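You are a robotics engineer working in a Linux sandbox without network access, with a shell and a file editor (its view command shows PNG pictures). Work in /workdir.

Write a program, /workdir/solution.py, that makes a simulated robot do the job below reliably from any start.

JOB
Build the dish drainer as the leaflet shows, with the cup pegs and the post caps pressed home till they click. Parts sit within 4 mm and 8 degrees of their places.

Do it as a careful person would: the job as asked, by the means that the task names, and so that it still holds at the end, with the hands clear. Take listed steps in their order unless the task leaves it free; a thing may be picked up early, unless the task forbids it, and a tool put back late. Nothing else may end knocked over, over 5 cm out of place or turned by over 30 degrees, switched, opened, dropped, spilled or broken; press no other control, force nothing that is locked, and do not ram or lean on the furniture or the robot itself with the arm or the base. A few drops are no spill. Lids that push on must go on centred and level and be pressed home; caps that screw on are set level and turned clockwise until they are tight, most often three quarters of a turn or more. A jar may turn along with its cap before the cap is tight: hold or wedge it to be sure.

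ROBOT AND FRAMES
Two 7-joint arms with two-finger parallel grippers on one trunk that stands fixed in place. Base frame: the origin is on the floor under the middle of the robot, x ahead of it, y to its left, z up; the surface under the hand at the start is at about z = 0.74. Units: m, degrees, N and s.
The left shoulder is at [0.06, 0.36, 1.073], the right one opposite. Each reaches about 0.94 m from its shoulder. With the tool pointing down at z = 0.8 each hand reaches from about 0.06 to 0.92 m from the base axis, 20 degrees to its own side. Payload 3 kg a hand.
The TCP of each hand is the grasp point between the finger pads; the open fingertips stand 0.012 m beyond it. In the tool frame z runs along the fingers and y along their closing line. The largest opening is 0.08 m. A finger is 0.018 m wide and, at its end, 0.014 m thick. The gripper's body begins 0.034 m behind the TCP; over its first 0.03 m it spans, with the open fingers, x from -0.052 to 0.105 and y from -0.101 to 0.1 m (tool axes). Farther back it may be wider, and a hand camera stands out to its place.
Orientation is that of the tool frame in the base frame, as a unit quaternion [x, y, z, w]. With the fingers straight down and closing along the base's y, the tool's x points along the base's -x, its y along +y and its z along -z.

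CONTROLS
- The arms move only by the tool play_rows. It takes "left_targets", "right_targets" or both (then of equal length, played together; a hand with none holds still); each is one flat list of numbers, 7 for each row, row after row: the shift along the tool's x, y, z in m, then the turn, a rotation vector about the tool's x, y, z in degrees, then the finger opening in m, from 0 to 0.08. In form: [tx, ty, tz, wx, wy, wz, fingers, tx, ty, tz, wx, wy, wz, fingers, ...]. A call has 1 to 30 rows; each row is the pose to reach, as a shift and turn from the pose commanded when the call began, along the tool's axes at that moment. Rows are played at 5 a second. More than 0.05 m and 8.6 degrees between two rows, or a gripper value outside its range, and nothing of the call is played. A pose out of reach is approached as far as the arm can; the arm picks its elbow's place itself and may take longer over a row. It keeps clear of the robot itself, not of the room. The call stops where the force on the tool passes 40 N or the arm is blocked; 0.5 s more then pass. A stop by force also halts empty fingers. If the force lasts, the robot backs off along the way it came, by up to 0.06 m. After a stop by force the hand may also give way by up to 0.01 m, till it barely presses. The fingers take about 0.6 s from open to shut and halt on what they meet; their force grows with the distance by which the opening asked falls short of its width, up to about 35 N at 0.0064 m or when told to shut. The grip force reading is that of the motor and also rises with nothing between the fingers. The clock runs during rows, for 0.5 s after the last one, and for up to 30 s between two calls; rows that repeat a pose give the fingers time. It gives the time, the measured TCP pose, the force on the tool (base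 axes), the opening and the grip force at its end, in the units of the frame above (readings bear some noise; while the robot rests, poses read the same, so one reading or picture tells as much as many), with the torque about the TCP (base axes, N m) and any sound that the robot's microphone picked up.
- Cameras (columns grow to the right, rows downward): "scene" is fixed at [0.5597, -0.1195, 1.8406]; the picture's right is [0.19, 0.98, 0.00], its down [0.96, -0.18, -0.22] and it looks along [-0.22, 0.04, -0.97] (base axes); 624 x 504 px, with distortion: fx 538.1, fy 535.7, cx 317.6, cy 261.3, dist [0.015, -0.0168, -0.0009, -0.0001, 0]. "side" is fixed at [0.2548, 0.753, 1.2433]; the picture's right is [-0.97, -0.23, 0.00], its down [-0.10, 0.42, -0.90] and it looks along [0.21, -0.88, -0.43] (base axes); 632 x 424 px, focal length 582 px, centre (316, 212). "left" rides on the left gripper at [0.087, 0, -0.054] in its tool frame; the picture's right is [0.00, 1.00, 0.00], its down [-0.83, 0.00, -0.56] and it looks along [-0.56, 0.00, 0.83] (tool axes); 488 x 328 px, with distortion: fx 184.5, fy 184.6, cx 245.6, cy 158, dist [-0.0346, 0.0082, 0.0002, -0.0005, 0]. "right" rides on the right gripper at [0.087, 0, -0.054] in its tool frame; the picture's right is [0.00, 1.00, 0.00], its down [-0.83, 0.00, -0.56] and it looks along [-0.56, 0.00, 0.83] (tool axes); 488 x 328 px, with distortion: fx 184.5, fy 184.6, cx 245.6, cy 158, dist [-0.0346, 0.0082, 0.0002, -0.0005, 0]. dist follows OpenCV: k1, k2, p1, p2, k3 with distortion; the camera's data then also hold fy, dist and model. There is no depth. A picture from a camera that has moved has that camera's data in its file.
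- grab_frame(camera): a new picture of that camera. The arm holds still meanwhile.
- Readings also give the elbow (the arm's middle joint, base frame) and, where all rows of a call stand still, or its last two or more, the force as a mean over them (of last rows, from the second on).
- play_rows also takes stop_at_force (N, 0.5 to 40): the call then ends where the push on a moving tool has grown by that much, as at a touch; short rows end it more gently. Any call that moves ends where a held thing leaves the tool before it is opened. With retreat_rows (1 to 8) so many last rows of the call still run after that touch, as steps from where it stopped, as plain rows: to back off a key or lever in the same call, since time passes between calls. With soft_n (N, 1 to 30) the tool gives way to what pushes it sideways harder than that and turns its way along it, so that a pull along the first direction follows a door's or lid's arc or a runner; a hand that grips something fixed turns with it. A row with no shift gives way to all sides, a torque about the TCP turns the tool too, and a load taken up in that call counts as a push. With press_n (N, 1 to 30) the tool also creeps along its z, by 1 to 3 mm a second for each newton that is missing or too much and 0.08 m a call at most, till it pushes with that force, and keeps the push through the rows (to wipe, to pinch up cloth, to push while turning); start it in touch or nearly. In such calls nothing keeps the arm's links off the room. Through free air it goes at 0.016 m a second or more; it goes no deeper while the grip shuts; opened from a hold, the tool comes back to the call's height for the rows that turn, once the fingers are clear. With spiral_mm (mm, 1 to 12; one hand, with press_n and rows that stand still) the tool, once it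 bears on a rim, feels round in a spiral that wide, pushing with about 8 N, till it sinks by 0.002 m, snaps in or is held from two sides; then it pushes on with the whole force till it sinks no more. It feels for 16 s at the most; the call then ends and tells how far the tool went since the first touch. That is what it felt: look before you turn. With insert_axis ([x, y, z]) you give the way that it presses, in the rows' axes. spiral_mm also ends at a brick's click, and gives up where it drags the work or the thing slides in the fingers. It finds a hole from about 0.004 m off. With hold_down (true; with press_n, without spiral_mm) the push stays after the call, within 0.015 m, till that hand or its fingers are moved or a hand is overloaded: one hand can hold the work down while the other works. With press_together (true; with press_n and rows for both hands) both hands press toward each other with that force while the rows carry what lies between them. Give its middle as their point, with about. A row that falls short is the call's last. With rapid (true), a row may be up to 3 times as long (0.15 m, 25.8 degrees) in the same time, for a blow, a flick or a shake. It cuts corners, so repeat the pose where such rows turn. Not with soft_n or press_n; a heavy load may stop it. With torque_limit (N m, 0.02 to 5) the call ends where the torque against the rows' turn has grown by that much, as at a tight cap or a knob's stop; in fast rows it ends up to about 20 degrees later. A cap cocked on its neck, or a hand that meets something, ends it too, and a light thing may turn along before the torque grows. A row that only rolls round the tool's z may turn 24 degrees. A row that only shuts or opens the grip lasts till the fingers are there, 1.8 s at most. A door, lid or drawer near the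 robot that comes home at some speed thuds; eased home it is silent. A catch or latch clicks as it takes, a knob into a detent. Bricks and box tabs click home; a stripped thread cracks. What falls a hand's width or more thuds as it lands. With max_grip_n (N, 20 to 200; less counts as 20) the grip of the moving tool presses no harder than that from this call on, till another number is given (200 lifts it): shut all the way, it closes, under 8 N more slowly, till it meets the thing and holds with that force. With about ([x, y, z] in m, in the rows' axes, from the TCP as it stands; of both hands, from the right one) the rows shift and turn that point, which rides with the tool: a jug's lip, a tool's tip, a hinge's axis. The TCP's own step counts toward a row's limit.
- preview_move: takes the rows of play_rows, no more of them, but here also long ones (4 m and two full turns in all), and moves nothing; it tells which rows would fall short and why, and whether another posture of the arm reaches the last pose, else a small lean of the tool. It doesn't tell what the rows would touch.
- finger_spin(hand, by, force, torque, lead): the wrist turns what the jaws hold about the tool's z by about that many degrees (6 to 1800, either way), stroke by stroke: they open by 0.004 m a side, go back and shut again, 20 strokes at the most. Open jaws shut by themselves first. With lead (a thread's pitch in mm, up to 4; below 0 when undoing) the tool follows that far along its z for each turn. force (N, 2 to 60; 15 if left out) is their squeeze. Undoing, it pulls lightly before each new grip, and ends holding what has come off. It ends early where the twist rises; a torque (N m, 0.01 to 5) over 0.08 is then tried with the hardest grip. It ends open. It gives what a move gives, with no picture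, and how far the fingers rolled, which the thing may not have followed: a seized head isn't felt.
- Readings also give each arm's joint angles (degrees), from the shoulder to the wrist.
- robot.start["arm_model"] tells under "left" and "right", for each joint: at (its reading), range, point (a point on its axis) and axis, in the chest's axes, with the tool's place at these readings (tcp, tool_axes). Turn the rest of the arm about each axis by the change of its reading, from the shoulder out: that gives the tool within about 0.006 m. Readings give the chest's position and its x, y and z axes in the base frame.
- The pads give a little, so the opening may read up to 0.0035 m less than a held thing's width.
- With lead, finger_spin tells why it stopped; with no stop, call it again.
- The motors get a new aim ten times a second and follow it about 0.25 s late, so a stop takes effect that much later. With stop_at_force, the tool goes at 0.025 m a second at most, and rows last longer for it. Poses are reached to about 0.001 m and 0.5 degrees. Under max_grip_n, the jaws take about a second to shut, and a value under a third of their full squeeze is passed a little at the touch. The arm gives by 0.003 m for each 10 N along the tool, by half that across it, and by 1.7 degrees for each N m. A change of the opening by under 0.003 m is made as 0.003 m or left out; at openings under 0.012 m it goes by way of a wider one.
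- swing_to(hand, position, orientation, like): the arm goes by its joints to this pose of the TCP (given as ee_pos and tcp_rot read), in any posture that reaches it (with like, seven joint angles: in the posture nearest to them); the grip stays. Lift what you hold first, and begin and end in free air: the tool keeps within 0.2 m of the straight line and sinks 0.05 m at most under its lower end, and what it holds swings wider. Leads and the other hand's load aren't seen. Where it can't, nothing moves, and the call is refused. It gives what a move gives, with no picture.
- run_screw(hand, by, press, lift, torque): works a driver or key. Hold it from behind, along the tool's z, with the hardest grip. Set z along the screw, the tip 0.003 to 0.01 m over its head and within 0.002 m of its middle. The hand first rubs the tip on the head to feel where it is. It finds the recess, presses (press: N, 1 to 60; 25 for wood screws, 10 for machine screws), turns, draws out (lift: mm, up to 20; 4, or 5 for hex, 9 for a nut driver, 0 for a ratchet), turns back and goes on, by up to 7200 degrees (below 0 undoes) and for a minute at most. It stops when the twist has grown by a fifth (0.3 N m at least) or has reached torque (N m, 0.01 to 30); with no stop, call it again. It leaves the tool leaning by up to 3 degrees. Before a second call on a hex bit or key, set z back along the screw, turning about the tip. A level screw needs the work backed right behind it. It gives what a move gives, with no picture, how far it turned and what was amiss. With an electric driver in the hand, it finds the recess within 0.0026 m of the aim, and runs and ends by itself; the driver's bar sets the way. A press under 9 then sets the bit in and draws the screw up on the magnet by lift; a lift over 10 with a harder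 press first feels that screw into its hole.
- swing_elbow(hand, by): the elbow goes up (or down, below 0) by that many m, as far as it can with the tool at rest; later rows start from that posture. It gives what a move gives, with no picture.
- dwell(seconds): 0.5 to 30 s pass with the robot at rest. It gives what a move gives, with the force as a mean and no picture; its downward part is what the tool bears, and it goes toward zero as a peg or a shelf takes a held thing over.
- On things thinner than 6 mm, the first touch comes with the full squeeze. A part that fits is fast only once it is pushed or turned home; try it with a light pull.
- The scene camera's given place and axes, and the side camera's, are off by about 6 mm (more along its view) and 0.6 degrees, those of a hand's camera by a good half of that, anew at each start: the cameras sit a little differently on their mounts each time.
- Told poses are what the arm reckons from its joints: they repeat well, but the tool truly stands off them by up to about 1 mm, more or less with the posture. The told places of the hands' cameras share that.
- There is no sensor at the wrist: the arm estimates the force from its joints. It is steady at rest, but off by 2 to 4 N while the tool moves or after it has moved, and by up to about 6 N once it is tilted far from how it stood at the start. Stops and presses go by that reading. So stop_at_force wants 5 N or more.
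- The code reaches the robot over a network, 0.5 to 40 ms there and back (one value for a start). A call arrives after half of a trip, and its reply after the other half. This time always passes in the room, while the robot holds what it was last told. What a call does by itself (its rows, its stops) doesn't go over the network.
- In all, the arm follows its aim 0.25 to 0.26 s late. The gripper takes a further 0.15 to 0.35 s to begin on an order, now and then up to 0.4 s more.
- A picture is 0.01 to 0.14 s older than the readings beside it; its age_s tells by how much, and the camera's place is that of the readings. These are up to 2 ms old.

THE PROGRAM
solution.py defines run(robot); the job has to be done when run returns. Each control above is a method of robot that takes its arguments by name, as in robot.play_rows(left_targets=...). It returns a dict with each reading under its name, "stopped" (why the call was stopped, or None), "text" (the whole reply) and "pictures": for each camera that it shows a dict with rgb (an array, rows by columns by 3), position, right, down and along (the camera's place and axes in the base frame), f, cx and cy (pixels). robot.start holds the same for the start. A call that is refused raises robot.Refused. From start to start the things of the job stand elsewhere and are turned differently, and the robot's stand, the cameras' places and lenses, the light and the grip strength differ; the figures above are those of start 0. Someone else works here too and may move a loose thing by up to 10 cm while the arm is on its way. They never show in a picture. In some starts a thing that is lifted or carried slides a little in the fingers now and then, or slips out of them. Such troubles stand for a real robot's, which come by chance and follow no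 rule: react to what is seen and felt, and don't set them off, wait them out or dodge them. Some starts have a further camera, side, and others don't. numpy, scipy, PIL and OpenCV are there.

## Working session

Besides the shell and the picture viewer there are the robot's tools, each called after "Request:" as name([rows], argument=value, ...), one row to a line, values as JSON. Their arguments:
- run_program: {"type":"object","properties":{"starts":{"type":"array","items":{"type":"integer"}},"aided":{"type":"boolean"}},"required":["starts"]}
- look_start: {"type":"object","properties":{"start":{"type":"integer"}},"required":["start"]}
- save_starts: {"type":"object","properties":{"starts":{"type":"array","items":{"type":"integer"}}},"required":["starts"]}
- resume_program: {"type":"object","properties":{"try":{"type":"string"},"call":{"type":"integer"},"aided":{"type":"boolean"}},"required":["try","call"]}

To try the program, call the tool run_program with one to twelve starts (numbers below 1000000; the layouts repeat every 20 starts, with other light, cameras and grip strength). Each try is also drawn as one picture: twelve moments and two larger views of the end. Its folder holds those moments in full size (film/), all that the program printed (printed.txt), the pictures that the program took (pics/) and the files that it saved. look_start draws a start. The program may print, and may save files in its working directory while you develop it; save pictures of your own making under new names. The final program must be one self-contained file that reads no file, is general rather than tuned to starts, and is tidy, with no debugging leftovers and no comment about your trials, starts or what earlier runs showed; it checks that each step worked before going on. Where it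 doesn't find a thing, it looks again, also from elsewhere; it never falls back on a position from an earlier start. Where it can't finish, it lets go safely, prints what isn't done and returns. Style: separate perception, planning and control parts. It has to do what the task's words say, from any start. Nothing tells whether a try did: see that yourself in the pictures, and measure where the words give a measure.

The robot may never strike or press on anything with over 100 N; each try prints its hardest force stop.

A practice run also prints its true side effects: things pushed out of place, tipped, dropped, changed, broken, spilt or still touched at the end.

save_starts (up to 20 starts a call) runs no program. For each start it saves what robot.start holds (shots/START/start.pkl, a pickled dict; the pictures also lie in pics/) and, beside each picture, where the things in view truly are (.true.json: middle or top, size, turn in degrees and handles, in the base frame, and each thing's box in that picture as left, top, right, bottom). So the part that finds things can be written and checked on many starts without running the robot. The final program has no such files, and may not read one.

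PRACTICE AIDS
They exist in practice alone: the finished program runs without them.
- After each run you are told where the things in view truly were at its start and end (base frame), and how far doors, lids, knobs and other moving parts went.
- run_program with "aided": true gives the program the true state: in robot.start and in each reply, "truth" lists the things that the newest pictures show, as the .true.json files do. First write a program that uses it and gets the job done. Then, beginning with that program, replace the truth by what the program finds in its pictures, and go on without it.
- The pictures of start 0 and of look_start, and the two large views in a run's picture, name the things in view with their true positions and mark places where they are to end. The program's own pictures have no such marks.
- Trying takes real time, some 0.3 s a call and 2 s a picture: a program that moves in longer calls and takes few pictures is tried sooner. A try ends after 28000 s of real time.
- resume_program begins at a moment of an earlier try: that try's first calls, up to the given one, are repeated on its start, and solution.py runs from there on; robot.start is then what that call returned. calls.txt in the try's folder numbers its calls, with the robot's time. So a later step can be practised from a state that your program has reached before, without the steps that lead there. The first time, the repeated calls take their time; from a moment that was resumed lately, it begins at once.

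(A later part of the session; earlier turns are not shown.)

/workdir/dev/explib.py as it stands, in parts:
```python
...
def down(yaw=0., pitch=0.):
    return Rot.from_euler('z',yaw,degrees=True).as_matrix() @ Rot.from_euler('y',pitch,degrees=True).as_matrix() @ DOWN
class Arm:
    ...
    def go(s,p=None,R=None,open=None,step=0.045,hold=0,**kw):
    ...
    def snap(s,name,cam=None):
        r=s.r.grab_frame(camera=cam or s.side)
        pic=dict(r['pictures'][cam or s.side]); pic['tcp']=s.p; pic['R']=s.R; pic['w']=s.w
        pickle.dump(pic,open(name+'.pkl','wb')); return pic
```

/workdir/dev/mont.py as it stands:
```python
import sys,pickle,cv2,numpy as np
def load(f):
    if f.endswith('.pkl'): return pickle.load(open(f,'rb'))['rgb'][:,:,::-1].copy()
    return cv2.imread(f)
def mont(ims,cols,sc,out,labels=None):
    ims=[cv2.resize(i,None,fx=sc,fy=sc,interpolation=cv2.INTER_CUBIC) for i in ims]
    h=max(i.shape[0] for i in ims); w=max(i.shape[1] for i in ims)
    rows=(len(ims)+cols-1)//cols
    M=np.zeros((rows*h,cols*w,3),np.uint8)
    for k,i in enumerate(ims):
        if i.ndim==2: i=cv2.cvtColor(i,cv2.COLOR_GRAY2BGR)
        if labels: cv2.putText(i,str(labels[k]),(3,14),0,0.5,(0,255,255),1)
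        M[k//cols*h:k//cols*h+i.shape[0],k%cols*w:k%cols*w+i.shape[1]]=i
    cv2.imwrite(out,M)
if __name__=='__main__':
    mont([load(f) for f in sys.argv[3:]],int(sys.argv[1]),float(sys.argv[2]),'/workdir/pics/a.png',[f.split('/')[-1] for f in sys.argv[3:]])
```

```bash
cd /workdir; cat dev/explib.py > solution.py; cat >> solution.py <<'E'
def extra(r):
    std=('time','left_','right_','chest','left joints','right joints')
    return [l for l in r['text'].split('\n') if not l.startswith(std)]
def run(robot):
    L=Arm(robot,'left'); R=Arm(robot,'right')
    yaw=-1.23; B=lambda a,b,z: np.array([0.497,-0.1045,0])+Rot.from_euler('z',yaw,degrees=True).apply([a,b,z])
    def log(A,tag,r): print(tag,np.round(A.p,4),A.f,'w',A.w,r[A.side+'_grip_force'],'t',r['time'],r['stopped'],extra(r))
    def pick(A,p,Rm,op,name,up):
        p=np.array(p)
        A.go(np.r_[A.cp[:2],max(A.cp[2],up)]); A.go(np.r_[p[:2],up],Rm,op); A.go(p+[0,0,0.04],hold=1); A.snap(name+'_pre')
        log(A,name+' down',A.go(p,stop_at_force=8)); A.snap(name+'_at')
        log(A,' grip',A.go(open=0.0)); A.snap(name+'_grip')
        log(A,' lift',A.go(p+[0,0,0.03],step=0.01)); A.go(np.r_[p[:2],up]); A.snap(name+'_held')
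    def put(A,p,Rm,z0,z1,op,name,up,lim=15):
        A.go(np.r_[p[:2],up],Rm); log(A,name+' above',A.go(np.r_[p[:2],z0],hold=2)); A.snap(name+'_above'); f0=A.f[2]
        for z in np.arange(z0-0.002,z1,-0.002):
            r=A.go(np.r_[p[:2],z],hold=1); log(A,'  %.4f'%z,r)
            if abs(A.f[2]-f0)>lim or r['stopped']: break
        A.snap(name+'_in')
        log(A,' open',A.go(open=op)); A.go(np.r_[p[:2],A.cp[2]+0.04]); A.snap(name+'_after'); A.go(np.r_[p[:2],up])
    L.go([0.45,0.45,1.05],down())
    print(robot.preview_move(right_targets=[0.278,-0.207,0.165,0,0,0,0.08]))
    print(robot.preview_move(right_targets=[0.0,0.7,0.165,0,0,0,0.08])['text'])
    pick(R,[0.338,-0.111,0.755],down(89),0.032,'rail0',0.8)
    R.go([0.332,-0.111,0.8]); log(R,'railput',R.go([0.332,-0.111,0.754],stop_at_force=6)); R.go(open=0.03); R.go([0.332,-0.111,0.96])
    pick(R,[0.516,-0.351,0.834],down(0),0.03,'hoop',0.96)
    put(R,B(0,0.038,0),down(yaw),0.864,0.82,0.021,'hoop',0.96)
    pick(R,[0.367,-0.387,0.825],down(0),0.08,'pot',0.97)
    put(R,B(0.034,-0.126,0),down(yaw),0.853,0.81,0.065,'pot',0.97)
    R.go([0.4,-0.5,1.05],down())
    pick(L,[0.466,0.131,0.828],down(0),0.032,'peg',0.98)
    put(L,B(0.038,-0.004,0),down(yaw),0.856,0.81,0.03,'peg',0.98,lim=30)
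    pick(L,[0.536,0.131,0.845],down(0),0.032,'post',1.0)
    put(L,B(-0.082,0.165,0),down(yaw),0.876,0.81,0.03,'post',1.0)
    pick(L,[0.536,0.177,0.845],down(0),0.032,'post2',1.0)
    put(L,B(-0.082,-0.165,0),down(yaw),0.876,0.81,0.03,'post2',1.0)
    L.go([0.45,0.45,1.05],down())
    pick(R,[0.293,-0.209,0.755],down(93),0.032,'rail',0.93)
    put(R,B(-0.082,0,0),down(90+yaw),0.9,0.85,0.03,'rail',0.93)
    R.go([0.4,-0.5,1.05],down())
    pick(L,[0.371,0.18,0.755],down(0),0.04,'cap',0.93)
    put(L,B(-0.082,0.165,0),down(yaw),0.9,0.85,0.04,'cap',0.93,lim=30)
    L.go([0.45,0.45,1.05],down())
E
```

```text
(no output)
```

Request:
run_program(starts=[0])

```text
start 0: the program ran to its end; ended at 257 s after 275 calls; force stops 0; side effects: none; picture: runs/005_start0/film.png
truly, at the start (base frame, m): drainer base middle [0.497, -0.105, 0.755], turned -91.0 degrees; plate hoop middle [0.516, -0.351, 0.791], turned -90.0 degrees; corner post middle [0.536, 0.269, 0.809], turned -90.0 degrees; plate hoop middle [0.516, -0.397, 0.791], turned -90.0 degrees; corner post middle [0.536, 0.223, 0.809], turned -90.0 degrees; plate hoop middle [0.516, -0.443, 0.791], turned -90.0 degrees; corner post middle [0.536, 0.177, 0.809], turned -90.0 degrees; plate hoop middle [0.516, -0.489, 0.791], turned -90.0 degrees; corner post middle [0.536, 0.131, 0.809], turned -90.0 degrees; cutlery pot middle [0.367, -0.387, 0.79], turned -129.0 degrees; side rail middle [0.293, -0.209, 0.747], turned -87.0 degrees; cutlery pot middle [0.418, -0.504, 0.79], turned 91.0 degrees; side rail middle [0.338, -0.111, 0.747], turned -91.0 degrees; cup peg middle [0.466, 0.269, 0.792], turned -90.0 degrees; post cap middle [0.371, 0.18, 0.749], turned -102.0 degrees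; cup peg middle [0.466, 0.223, 0.792], turned -90.0 degrees
truly, at the end (base frame, m): drainer base middle [0.498, -0.105, 0.755], turned -91.0 degrees; plate hoop middle [0.498, -0.067, 0.797], turned -91.0 degrees; corner post middle [0.536, 0.269, 0.809], turned -90.0 degrees; plate hoop middle [0.516, -0.397, 0.791], turned -90.0 degrees; corner post middle [0.536, 0.223, 0.809], turned -90.0 degrees; plate hoop middle [0.516, -0.443, 0.791], turned -90.0 degrees; corner post middle [0.412, -0.268, 0.816], turned -91.0 degrees; plate hoop middle [0.516, -0.489, 0.791], turned -90.0 degrees; corner post middle [0.419, 0.062, 0.816], turned -92.0 degrees; cutlery pot middle [0.528, -0.232, 0.8], turned -130.0 degrees; side rail middle [0.297, -0.209, 0.747], turned -86.0 degrees; cutlery pot middle [0.418, -0.504, 0.79], turned 91.0 degrees; side rail middle [0.331, -0.112, 0.747], turned -91.0 degrees; cup peg middle [0.466, 0.269, 0.792], turned -90.0 degrees; post cap middle [0.419, 0.062, 0.878], turned -104.0 degrees; cup peg middle [0.466, 0.223, 0.792], turned -90.0 degrees
.8696] [-0.9 -0.4  2.1] w 0.0 26.2 t 211.2 None []
  0.8680 [ 0.4149 -0.1036  0.8676] [-0.9 -0.1  2.3] w 0.0 26.5 t 212.1 None []
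  0.8660 [ 0.4147 -0.1035  0.8654] [-0.8 -0.3  2.2] w 0.0 27.1 t 213.0 None []
  0.8640 [ 0.4149 -0.1036  0.8635] [-0.7  0.   2.1] w 0.0 26.7 t 213.9 None []
  0.8620 [ 0.4149 -0.1035  0.8616] [-0.9 -0.4  2.1] w 0.0 27.5 t 214.8 None []
  0.8600 [ 0.415  -0.1038  0.8598] [-1.2 -0.7  1.6] w 0.0 27.2 t 215.7 None []
  0.8580 [ 0.415  -0.1036  0.8577] [-1.3 -1.4  0.4] w 0.0 27.0 t 216.6 None []
  0.8560 [ 0.415  -0.1036  0.8553] [-1.3 -1.5  1.1] w 0.0 27.1 t 217.5 None []
  0.8540 [ 0.4148 -0.1035  0.8534] [-1.2 -1.4  1.4] w 0.0 27.0 t 218.5 None []
  0.8520 [ 0.4149 -0.1036  0.8514] [-1.3 -1.4  1.5] w 0.0 27.3 t 219.4 None []
  0.8500 [ 0.4147 -0.1037  0.8496] [-0.8 -1.1  1.4] w 0.0 27.1 t 220.3 None []
 open [ 0.4147 -0.1037  0.8496] [-0.8 -1.1  1.4] w 0.0299 0.0 t 221.6 None []
cap down [0.3703 0.1795 0.7557] [ 1.4  0.  -0.8] w 0.04 0.1 t 232.2 None []
 grip [0.3703 0.1796 0.7557] [ 1.4  0.  -0.8] w 0.0218 34.6 t 233.3 None []
 lift [0.3704 0.1792 0.7859] [ 0.   0.8 -2.1] w 0.0218 35.1 t 234.7 None []
cap above [0.4179 0.0615 0.9005] [-0.5 -0.3 -2.3] w 0.0218 35.0 t 238.4 None []
  0.8980 [0.4177 0.0613 0.899 ] [-0.5  0.  -2. ] w 0.0218 35.0 t 239.3 None []
  0.8960 [0.4177 0.0615 0.897 ] [-0.3  0.3 -2.4] w 0.0218 35.1 t 240.2 None []
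  0.8940 [0.4178 0.0615 0.8946] [-0.5  0.3 -2.4] w 0.0218 35.4 t 241.1 None []
  0.8920 [0.4178 0.0614 0.893 ] [-0.5  0.3 -2.4] w 0.0218 35.8 t 242.0 None []
  0.8900 [0.4178 0.0616 0.891 ] [-0.9  0.5 -2.2] w 0.0218 35.3 t 242.9 None []
  0.8880 [0.4177 0.0612 0.8887] [-0.4  0.1 -2.2] w 0.0218 34.9 t 243.8 None []
  0.8860 [0.4178 0.0615 0.8872] [-0.6  0.4 -1. ] w 0.0218 34.8 t 244.8 None []
  0.8840 [0.4179 0.0613 0.8862] [-0.6  1.3  1.6] w 0.0218 35.3 t 245.7 None []
  0.8820 [0.4184 0.0609 0.8862] [-1.1  2.   6. ] w 0.0218 34.6 t 246.6 None []
  0.8800 [0.4188 0.0608 0.8859] [-1.6  2.2 10.7] w 0.0218 34.7 t 247.5 None []
  0.8780 [0.419  0.0606 0.8851] [-1.6  2.7 13.8] w 0.0218 34.7 t 248.4 None ['heard: snap']
  0.8760 [0.4195 0.0605 0.8851] [-1.8  2.8 17.6] w 0.0218 35.2 t 249.3 None []
  0.8740 [0.4198 0.0606 0.885 ] [-1.5  3.3 22.3] w 0.0218 34.3 t 250.2 None []
  0.8720 [0.4205 0.06   0.8849] [-1.6  3.1 26.3] w 0.0218 34.9 t 251.1 None []
  0.8700 [0.4207 0.0595 0.8848] [-1.2  3.2 30.6] w 0.0218 35.2 t 252.0 None []
 open [0.4214 0.0594 0.8849] [-0.4  1.1 -1. ] w 0.0398 0.0 t 253.5 None []
```

```bash
cd /workdir; D=runs/005_start0; head -150 $D/printed.txt | cut -c1-260 | awk 'NR<32 || /^[a-z]|^ [a-z]/ || NR%2==0 || /heard/' | head -118;  python3 dev/mont.py 3 1.3 $D/hoop_pre.pkl $D/hoop_held.pkl $D/hoop_above.pkl $D/pot_pre.pkl $D/pot_above.pkl $D/pot_after.pkl $D/peg_pre.pkl $D/peg_above.pkl $D/post_pre.pkl $D/post_above.pkl $D/rail_pre.pkl $D/rail_at.pkl $D/rail_grip.pkl $D/cap_pre.pkl $D/cap_above.pkl
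```

```text
{'stopped': None, 'text': 'right hand would fall short: row 1 (row 1: joint 4 at its end (1 is at the shoulder); short by 0.025 m and 0.0 degrees; another posture of the arm reaches the last pose)', 'right hand would fall short': 'row 1 (row 1: joint 4 at its 
right hand would fall short: row 1 (row 1: the arm is stretched; short by 0.257 m and 0.0 degrees; no clear posture reaches the last pose from here)
rail0 down [ 0.3381 -0.1113  0.7553] [0.3 0.1 0.7] w 0.0321 0.1 t 8.4 None []
 grip [ 0.3381 -0.1112  0.7553] [0.2 0.6 0.4] w 0.0185 34.6 t 9.6 None []
 lift [ 0.3385 -0.1118  0.785 ] [-0.7 -0.1 -2.1] w 0.0185 34.7 t 10.9 None []
railput [ 0.3319 -0.1111  0.7552] [-0.8  0.4  1.5] w 0.0185 35.2 t 14.7 None []
hoop down [ 0.5159 -0.3514  0.8336] [-0.3  0.2  1. ] w 0.0304 0.1 t 24.6 None []
 grip [ 0.516  -0.3515  0.8337] [-0.3  0.   1. ] w 0.0117 34.7 t 25.7 None []
 lift [ 0.516  -0.3512  0.8638] [ 1.4  0.2 -2. ] w 0.0117 35.0 t 27.0 None []
hoop above [ 0.4978 -0.0666  0.8639] [ 0.4 -0.7  0.6] w 0.0117 34.5 t 31.6 None []
  0.8620 [ 0.4979 -0.0664  0.8618] [ 1.  -0.6  0.9] w 0.0117 34.7 t 32.5 None []
  0.8600 [ 0.4979 -0.0665  0.8604] [0.6 0.  1.3] w 0.0117 34.8 t 33.4 None []
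  0.8580 [ 0.4981 -0.0666  0.8579] [0.  0.9 1. ] w 0.0117 34.8 t 34.3 None []
  0.8560 [ 0.498  -0.0664  0.8557] [0.3 0.4 1.1] w 0.0117 35.2 t 35.2 None []
  0.8540 [ 0.4982 -0.0666  0.854 ] [0.4 0.8 1.7] w 0.0117 35.3 t 36.2 None []
  0.8520 [ 0.498  -0.0669  0.8517] [0.5 0.6 1. ] w 0.0117 35.3 t 37.1 None []
  0.8500 [ 0.4981 -0.0671  0.8499] [0.4 0.  0.3] w 0.0117 34.7 t 38.0 None []
  0.8480 [ 0.4982 -0.0668  0.848 ] [0.2 0.  0.5] w 0.0117 35.0 t 38.9 None []
  0.8460 [ 0.4979 -0.0668  0.8458] [ 0.1 -0.5  0.7] w 0.0117 35.0 t 39.8 None []
  0.8440 [ 0.4979 -0.0667  0.8435] [-0.4 -0.7  1.1] w 0.0117 35.0 t 40.7 None []
  0.8420 [ 0.4984 -0.0668  0.8421] [ 0.1 -0.4  0.8] w 0.0117 35.0 t 41.6 None []
  0.8400 [ 0.498  -0.0669  0.8398] [ 0.5 -0.2  0.2] w 0.0117 34.6 t 42.5 None []
  0.8380 [ 0.4981 -0.0668  0.8397] [-0.9 -0.9  5.6] w 0.0117 35.0 t 43.4 None []
  0.8360 [ 0.4982 -0.0667  0.8397] [-1.4 -1.3  8. ] w 0.0117 35.3 t 44.4 None []
  0.8340 [ 0.4983 -0.0663  0.8397] [-2.9 -1.9 12.9] w 0.0117 35.0 t 45.3 None []
  0.8320 [ 0.4983 -0.0663  0.8397] [-3.6 -1.4 17.2] w 0.0117 35.0 t 46.2 None []
 open [ 0.4982 -0.0664  0.8397] [0.5 0.4 0.2] w 0.0218 0.1 t 47.7 None []
pot down [ 0.3664 -0.3868  0.8251] [-0.6 -0.7  1.6] w 0.0799 0.0 t 55.6 None []
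 grip [ 0.3665 -0.3869  0.825 ] [-0.4 -0.9  1.6] w 0.053 35.3 t 57.2 None []
 lift [ 0.3669 -0.3866  0.8547] [ 0.  -0.5 -1.8] w 0.053 34.8 t 58.6 None []
pot above [ 0.5284 -0.2314  0.8531] [-0.2 -0.3 -0.9] w 0.053 35.5 t 62.9 None []
  0.8510 [ 0.5283 -0.2313  0.8507] [ 0.6 -0.1 -0.3] w 0.053 34.4 t 63.9 None []
  0.8470 [ 0.5284 -0.2312  0.8469] [-0.2  0.2  0.9] w 0.053 35.0 t 65.7 None []
  0.8430 [ 0.5282 -0.2316  0.8433] [-0.7  0.1  1.9] w 0.053 35.4 t 67.5 None []
  0.8390 [ 0.5283 -0.2316  0.8394] [-0.4  1.4  1.3] w 0.053 34.8 t 69.3 None []
  0.8350 [ 0.5283 -0.232   0.8351] [-1.6  0.3  2.6] w 0.053 35.2 t 71.1 None []
  0.8310 [ 0.5285 -0.2319  0.835 ] [-4.3 -0.5 12.1] w 0.053 34.5 t 72.9 None []
 open [ 0.5286 -0.2319  0.8351] [-1.5  0.7  1.9] w 0.0651 0.0 t 75.8 None []
peg down [0.4658 0.1313 0.8284] [0.6 0.  0.5] w 0.0317 0.0 t 87.3 None []
 grip [0.4658 0.1313 0.8283] [0.7 0.1 0.5] w 0.0121 35.3 t 88.4 None []
 lift [0.4662 0.1307 0.858 ] [ 1.1 -0.1 -1.6] w 0.0121 35.4 t 89.8 None []
peg above [ 0.5343 -0.1096  0.8561] [ 1.   0.  -0.5] w 0.0121 35.1 t 94.1 None []
  0.8520 [ 0.5354 -0.1095  0.8523] [0.7 0.9 0. ] w 0.0121 35.1 t 96.0 None []
  0.8480 [ 0.535  -0.1097  0.8477] [0.6 1.9 0.2] w 0.0121 35.0 t 97.8 None []
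  0.8440 [ 0.5347 -0.1098  0.8456] [0.6 2.5 3.9] w 0.0121 34.8 t 99.6 None []
  0.8400 [ 0.5354 -0.1095  0.8415] [0.7 2.2 3.7] w 0.0121 34.8 t 101.4 None []
  0.8360 [ 0.5353 -0.11    0.8401] [-0.3  3.   9.5] w 0.0121 35.3 t 103.2 None []
  0.8320 [ 0.5351 -0.1101  0.8357] [0.  1.6 7.6] w 0.0121 34.8 t 105.1 None ['heard: snap']
  0.8280 [ 0.5352 -0.11    0.835 ] [-1.1  1.5 13.1] w 0.0121 34.3 t 106.9 None []
  0.8240 [ 0.5356 -0.1105  0.835 ] [-2.3  2.8 20.4] w 0.0121 34.5 t 108.7 None []
  0.8200 [ 0.5367 -0.1111  0.835 ] [-3.2  3.9 27.7] w 0.0123 34.4 t 110.5 None []
 open [ 0.5367 -0.1108  0.835 ] [ 0.5  0.3 -0.5] w 0.0304 0.0 t 113.4 None []
post down [0.5358 0.131  0.8447] [-0.5 -0.2 -0.5] w 0.0304 0.2 t 121.1 None []
 grip [0.5359 0.131  0.8448] [-0.5 -0.2 -0.4] w 0.015 34.7 t 122.2 None []
 lift [0.5356 0.1307 0.875 ] [ 1.   1.  -2.3] w 0.015 35.2 t 123.5 None []
post above [0.4181 0.0622 0.876 ] [ 1.6  2.  -1.7] w 0.015 34.6 t 127.5 None []
  0.8720 [0.4184 0.0621 0.8721] [ 1.1  1.9 -1.8] w 0.015 35.0 t 129.3 None []
  0.8680 [0.4184 0.0622 0.8682] [ 0.8  1.5 -1.2] w 0.015 35.8 t 131.1 None []
  0.8640 [0.4188 0.0618 0.8639] [ 1.6  0.5 -0.8] w 0.015 34.5 t 132.9 None []
  0.8600 [0.419  0.0619 0.8596] [ 0.9  1.  -1.4] w 0.015 35.5 t 134.8 None []
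  0.8560 [0.419  0.0617 0.8557] [ 0.5  0.9 -1. ] w 0.015 35.4 t 136.6 None []
  0.8520 [0.4192 0.0615 0.8518] [ 0.5  1.5 -0.6] w 0.015 35.5 t 138.4 None []
  0.8480 [0.4189 0.0615 0.8512] [0.4 2.3 6.5] w 0.015 34.4 t 140.2 None []
  0.8440 [0.4194 0.0614 0.8512] [-1.4  2.4 16.8] w 0.015 35.0 t 142.1 None []
 open [0.4194 0.0614 0.8512] [ 0.5  1.2 -0.4] w 0.0299 0.1 t 143.6 None []
post2 down [0.5361 0.1762 0.8453] [ 0.4  1.2 -1.1] w 0.033 0.1 t 150.9 None []
 grip [0.5362 0.1762 0.8453] [ 0.5  1.  -1. ] w 0.015 34.7 t 152.0 None []
 lift [0.5358 0.1768 0.8751] [ 1.2  0.5 -1. ] w 0.015 35.4 t 153.4 None []
post2 above [ 0.4112 -0.2676  0.876 ] [ 1.4  1.6 -2.4] w 0.015 35.5 t 158.7 None []
  0.8740 [ 0.4112 -0.2676  0.8745] [ 1.5  1.5 -1.9] w 0.015 35.3 t 159.6 None []
  0.8700 [ 0.4109 -0.2678  0.8697] [ 0.7  1.2 -1.4] w 0.015 35.0 t 161.5 None []
  0.8660 [ 0.4112 -0.2681  0.866 ] [ 1.2  0.  -0.4] w 0.015 34.8 t 163.3 None []
  0.8620 [ 0.4114 -0.2682  0.8616] [0.6 0.  0.5] w 0.015 34.7 t 165.1 None []
  0.8580 [ 0.4115 -0.2683  0.8578] [-0.3 -0.3  0.1] w 0.015 34.8 t 166.9 None []
  0.8540 [ 0.4116 -0.2683  0.8538] [-0.2 -0.4 -1.1] w 0.015 34.9 t 168.8 None []
  0.8500 [ 0.4118 -0.2681  0.852 ] [ 0.5 -0.3  3.1] w 0.015 35.0 t 170.6 None []
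  0.8460 [ 0.4118 -0.2683  0.8519] [ 0.5  1.9 10.1] w 0.015 34.8 t 172.4 None []
  0.8420 [ 0.4122 -0.2689  0.8519] [-0.6  3.9 16.7] w 0.015 35.0 t 174.2 None []
 open [ 0.4121 -0.2688  0.8519] [ 0.3  0.6 -0.1] w 0.0299 0.1 t 175.8 None []
rail down [ 0.2938 -0.2088  0.7661] [ 1.6 -0.8  2.2] w 0.0321 0.1 t 189.9 stopped in row 1 (right hand): the force on the tool changed by as much as was asked; the commanded pose now lies on the row's line, as far along as the tool got ["stopped in row 1 (righ
 grip [ 0.293  -0.2086  0.7661] [ 1.3 -1.1  0.2] w 0.0 27.1 t 191.2 None []
 lift [ 0.292  -0.2092  0.785 ] [-0.2 -0.9 -1.4] w 0.0 27.2 t 192.2 None []
rail above [ 0.4153 -0.1035  0.8992] [-0.8 -0.3  0.8] w 0.0 26.9 t 197.5 None []
  0.8980 [ 0.4152 -0.1037  0.8971] [-0.7 -0.4  1.8] w 0.0 27.3 t 198.4 None []
  0.8940 [ 0.4149 -0.1035  0.8934] [ 0.4 -0.3  1.3] w 0.0 26.9 t 200.3 None []
  0.8900 [ 0.4149 -0.1037  0.8896] [-0.1 -0.2  0.8] w 0.0 26.8 t 202.1 None []
  0.8860 [ 0.4148 -0.1036  0.8855] [-0.2  0.   0.7] w 0.0 26.9 t 203.9 None []
  0.8820 [ 0.4149 -0.1035  0.8817] [0.  0.  0.9] w 0.0 26.3 t 205.7 None []
  0.8780 [ 0.415  -0.1036  0.8776] [ 0.  -0.9  2.2] w 0.0 26.6 t 207.5 None []
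  0.8740 [ 0.415  -0.1036  0.8736] [-0.6 -1.1  2.2] w 0.0 26.6 t 209.3 None []
  0.8700 [ 0.4151 -0.1036  0.8696] [-0.9 -0.4  2.1] w 0.0 26.2 t 211.2 None []
  0.8660 [ 0.4147 -0.1035  0.8654] [-0.8 -0.3  2.2] w 0.0 27.1 t 213.0 None []
  0.8620 [ 0.4149 -0.1035  0.8616] [-0.9 -0.4  2.1] w 0.0 27.5 t 214.8 None []
  0.8580 [ 0.415  -0.1036  0.8577] [-1.3 -1.4  0.4] w 0.0 27.0 t 216.6 None []
  0.8540 [ 0.4148 -0.1035  0.8534] [-1.2 -1.4  1.4] w 0.0 27.0 t 218.5 None []
  0.8500 [ 0.4147 -0.1037  0.8496] [-0.8 -1.1  1.4] w 0.0 27.1 t 220.3 None []
 open [ 0.4147 -0.1037  0.8496] [-0.8 -1.1  1.4] w 0.0299 0.0 t 221.6 None []
cap down [0.3703 0.1795 0.7557] [ 1.4  0.  -0.8] w 0.04 0.1 t 232.2 None []
 grip [0.3703 0.1796 0.7557] [ 1.4  0.  -0.8] w 0.0218 34.6 t 233.3 None []
 lift [0.3704 0.1792 0.7859] [ 0.   0.8 -2.1] w 0.0218 35.1 t 234.7 None []
cap above [0.4179 0.0615 0.9005] [-0.5 -0.3 -2.3] w 0.0218 35.0 t 238.4 None []
  0.8980 [0.4177 0.0613 0.899 ] [-0.5  0.  -2. ] w 0.0218 35.0 t 239.3 None []
  0.8940 [0.4178 0.0615 0.8946] [-0.5  0.3 -2.4] w 0.0218 35.4 t 241.1 None []
  0.8900 [0.4178 0.0616 0.891 ] [-0.9  0.5 -2.2] w 0.0218 35.3 t 242.9 None []
```

View /workdir/pics/a.png

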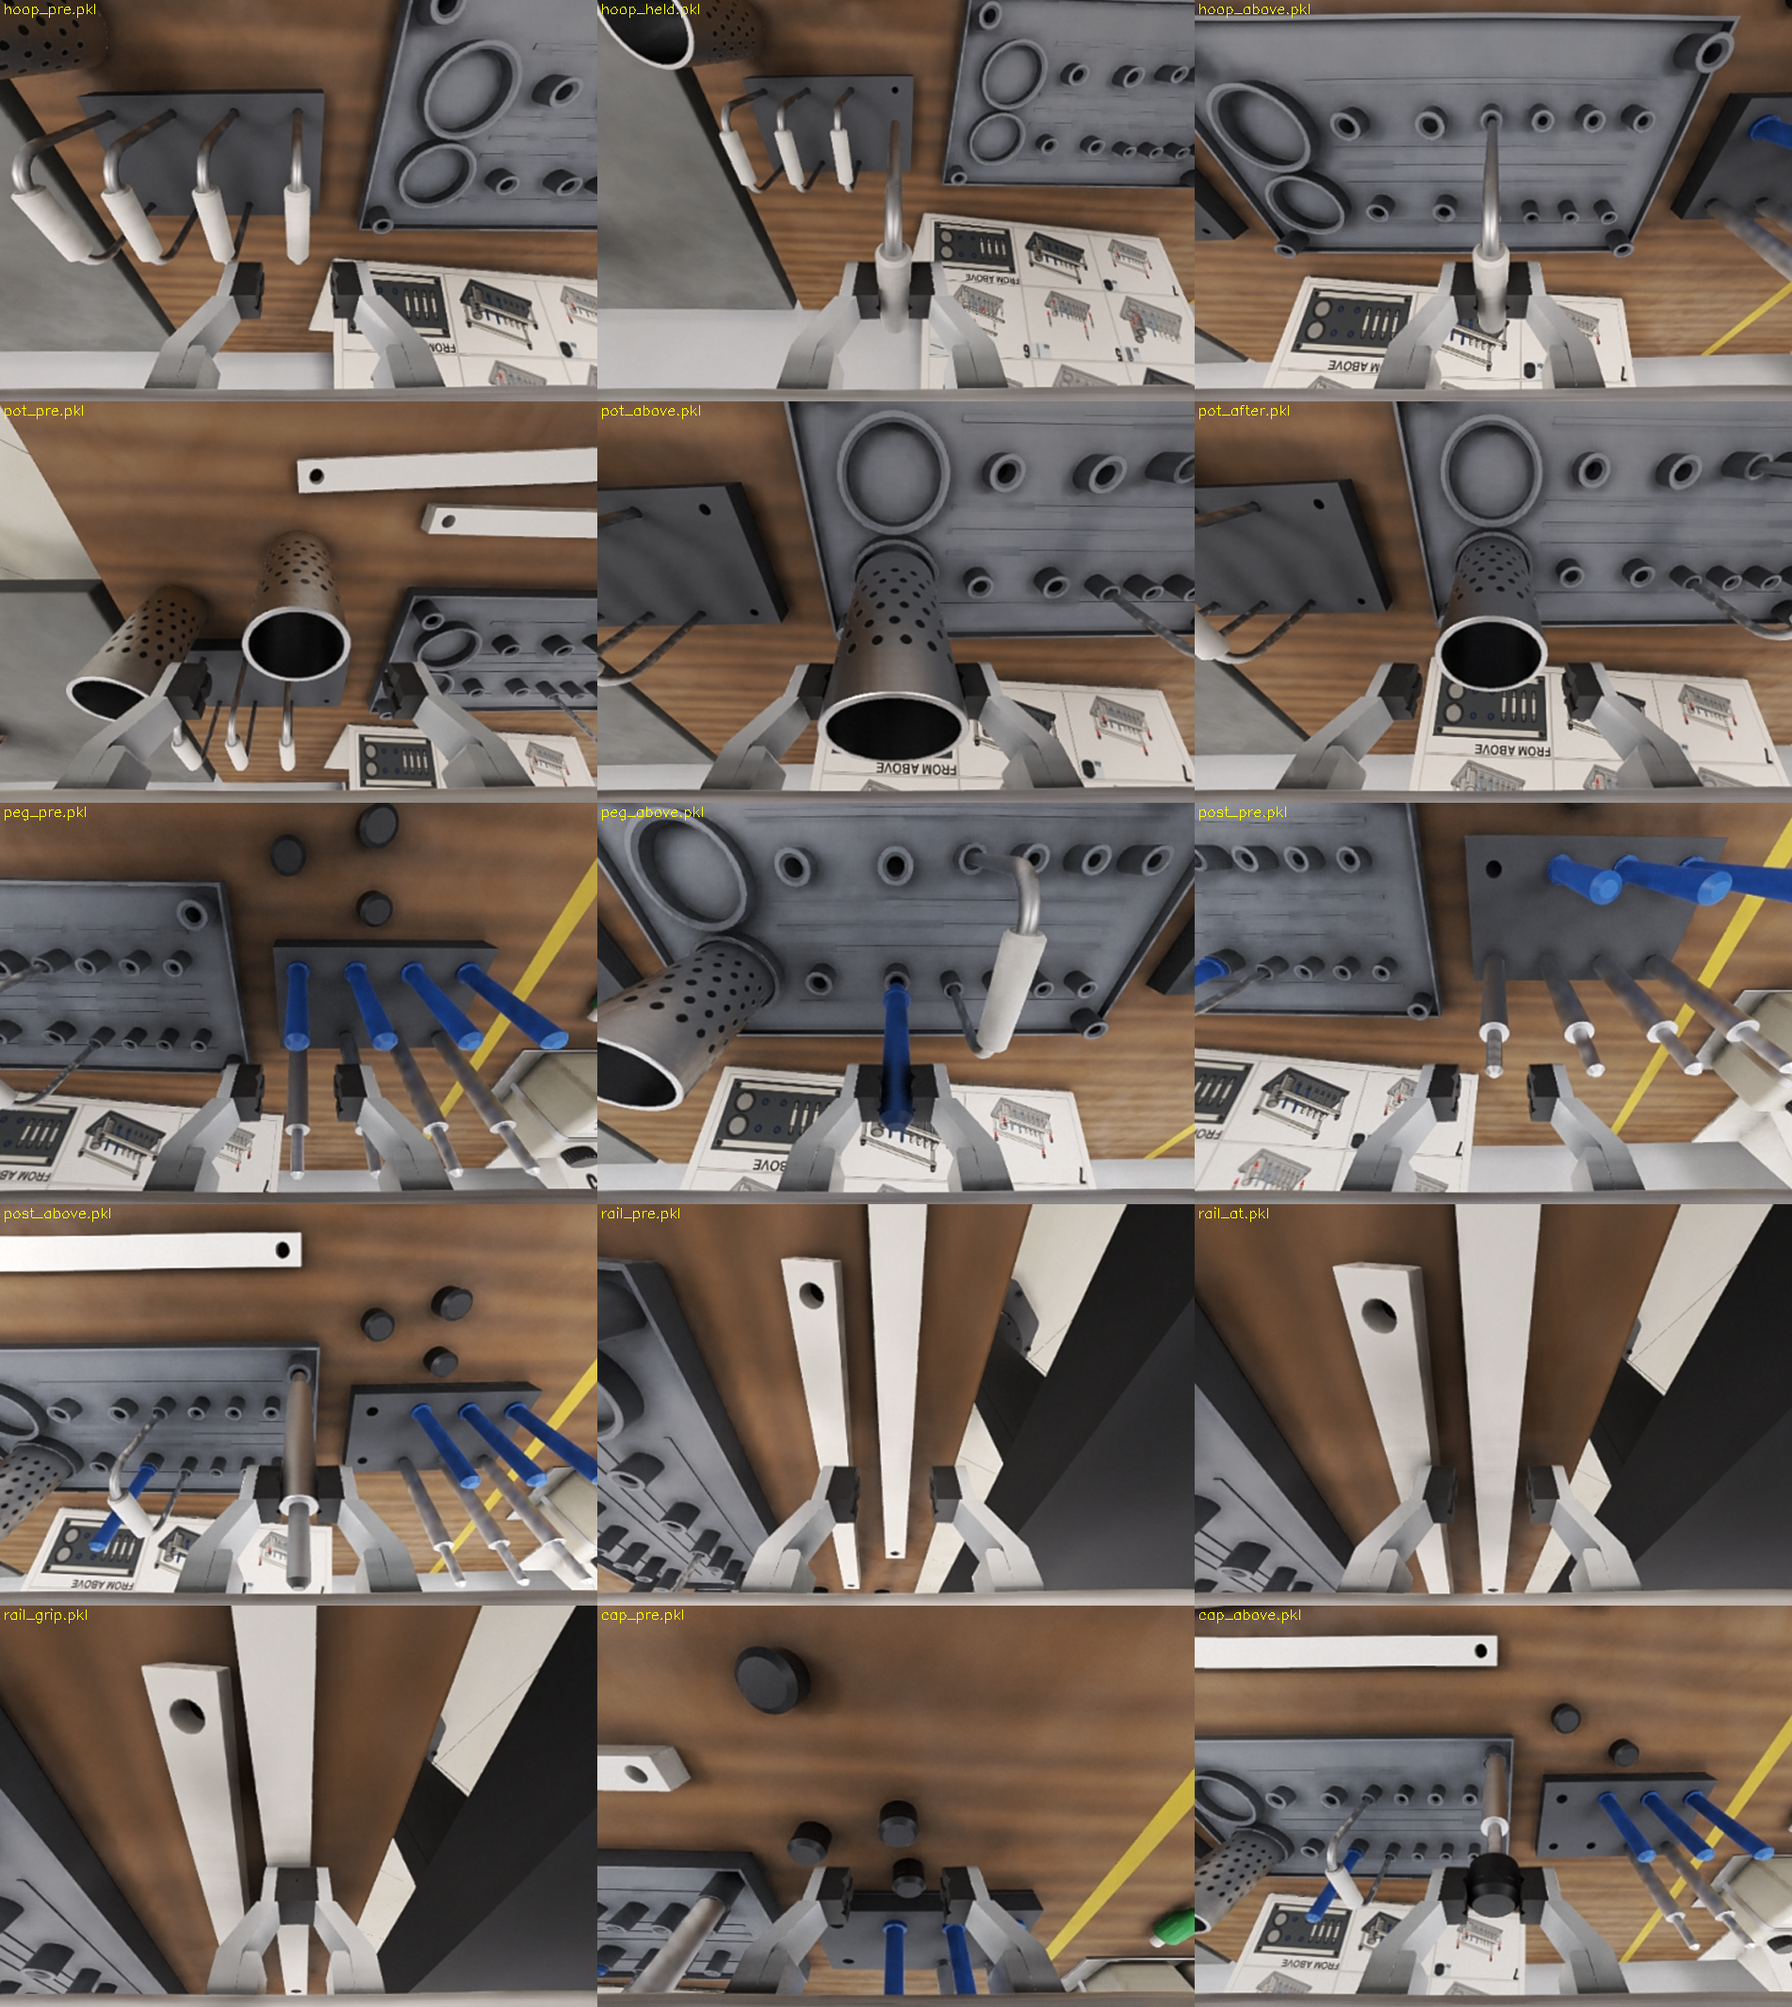

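```bash
cd /workdir; cat dev/explib.py > solution.py; cat >> solution.py <<'E'
MOUNT=np.array([0.0866,0,-0.054])
def run(robot):
    L=Arm(robot,'left'); R=Arm(robot,'right')
    T=robot.start['truth']; T=T['things'] if isinstance(T,dict) else T
    pickle.dump(T,open('truth.pkl','wb'))
    base=[t for t in T if t['name']=='drainer base'][0]; c=np.array(base['centre']); c[2]=0
    def cam(A,p,Rm,name):
        r=A.go(np.array(p)-Rm@MOUNT,Rm,hold=1); pic=A.snap(name); pic['cp']=A.cp; pic['cR']=A.cR; pickle.dump(pic,open(name+'.pkl','wb'))
        if r['stopped'] or np.linalg.norm(A.p-A.cp)>0.002: print(name,r['stopped'],A.p,A.cp,A.q)
    for A in (L,R): A.go(np.r_[A.cp[:2],1.08],open=0.0)
    L.go([0.38,0.68,1.08]); R.go([0.38,-0.68,1.08]); R.snap('scene','scene')
    for A,ys in ((R,(-0.45,-0.15)),(L,(0.2,-0.05))):
        s=A.side[0]
        for k,y in enumerate(ys): cam(A,[0.48,y,1.15],down(0,25),f'{s}s{k}')
        sg=1 if s=='r' else -1
        cam(A,c+[0,0,1.02],down(0,30),s+'c0')
        cam(A,c+[-0.07,0,0.96],down(0,0),s+'c1')
        cam(A,c+[0,-0.09*sg,0.96],down(90*sg,0),s+'c2')
        cam(A,c+[-0.045,0.08*sg,0.96],down(-60*sg,0),s+'c3')
        cam(A,c+[-0.05,0.04,0.90],down(0,0),s+'c4')
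        A.go(np.r_[A.cp[:2],1.08]); A.go([0.38,-0.68*sg,1.08],down())
E
```

```text
(no output)
```

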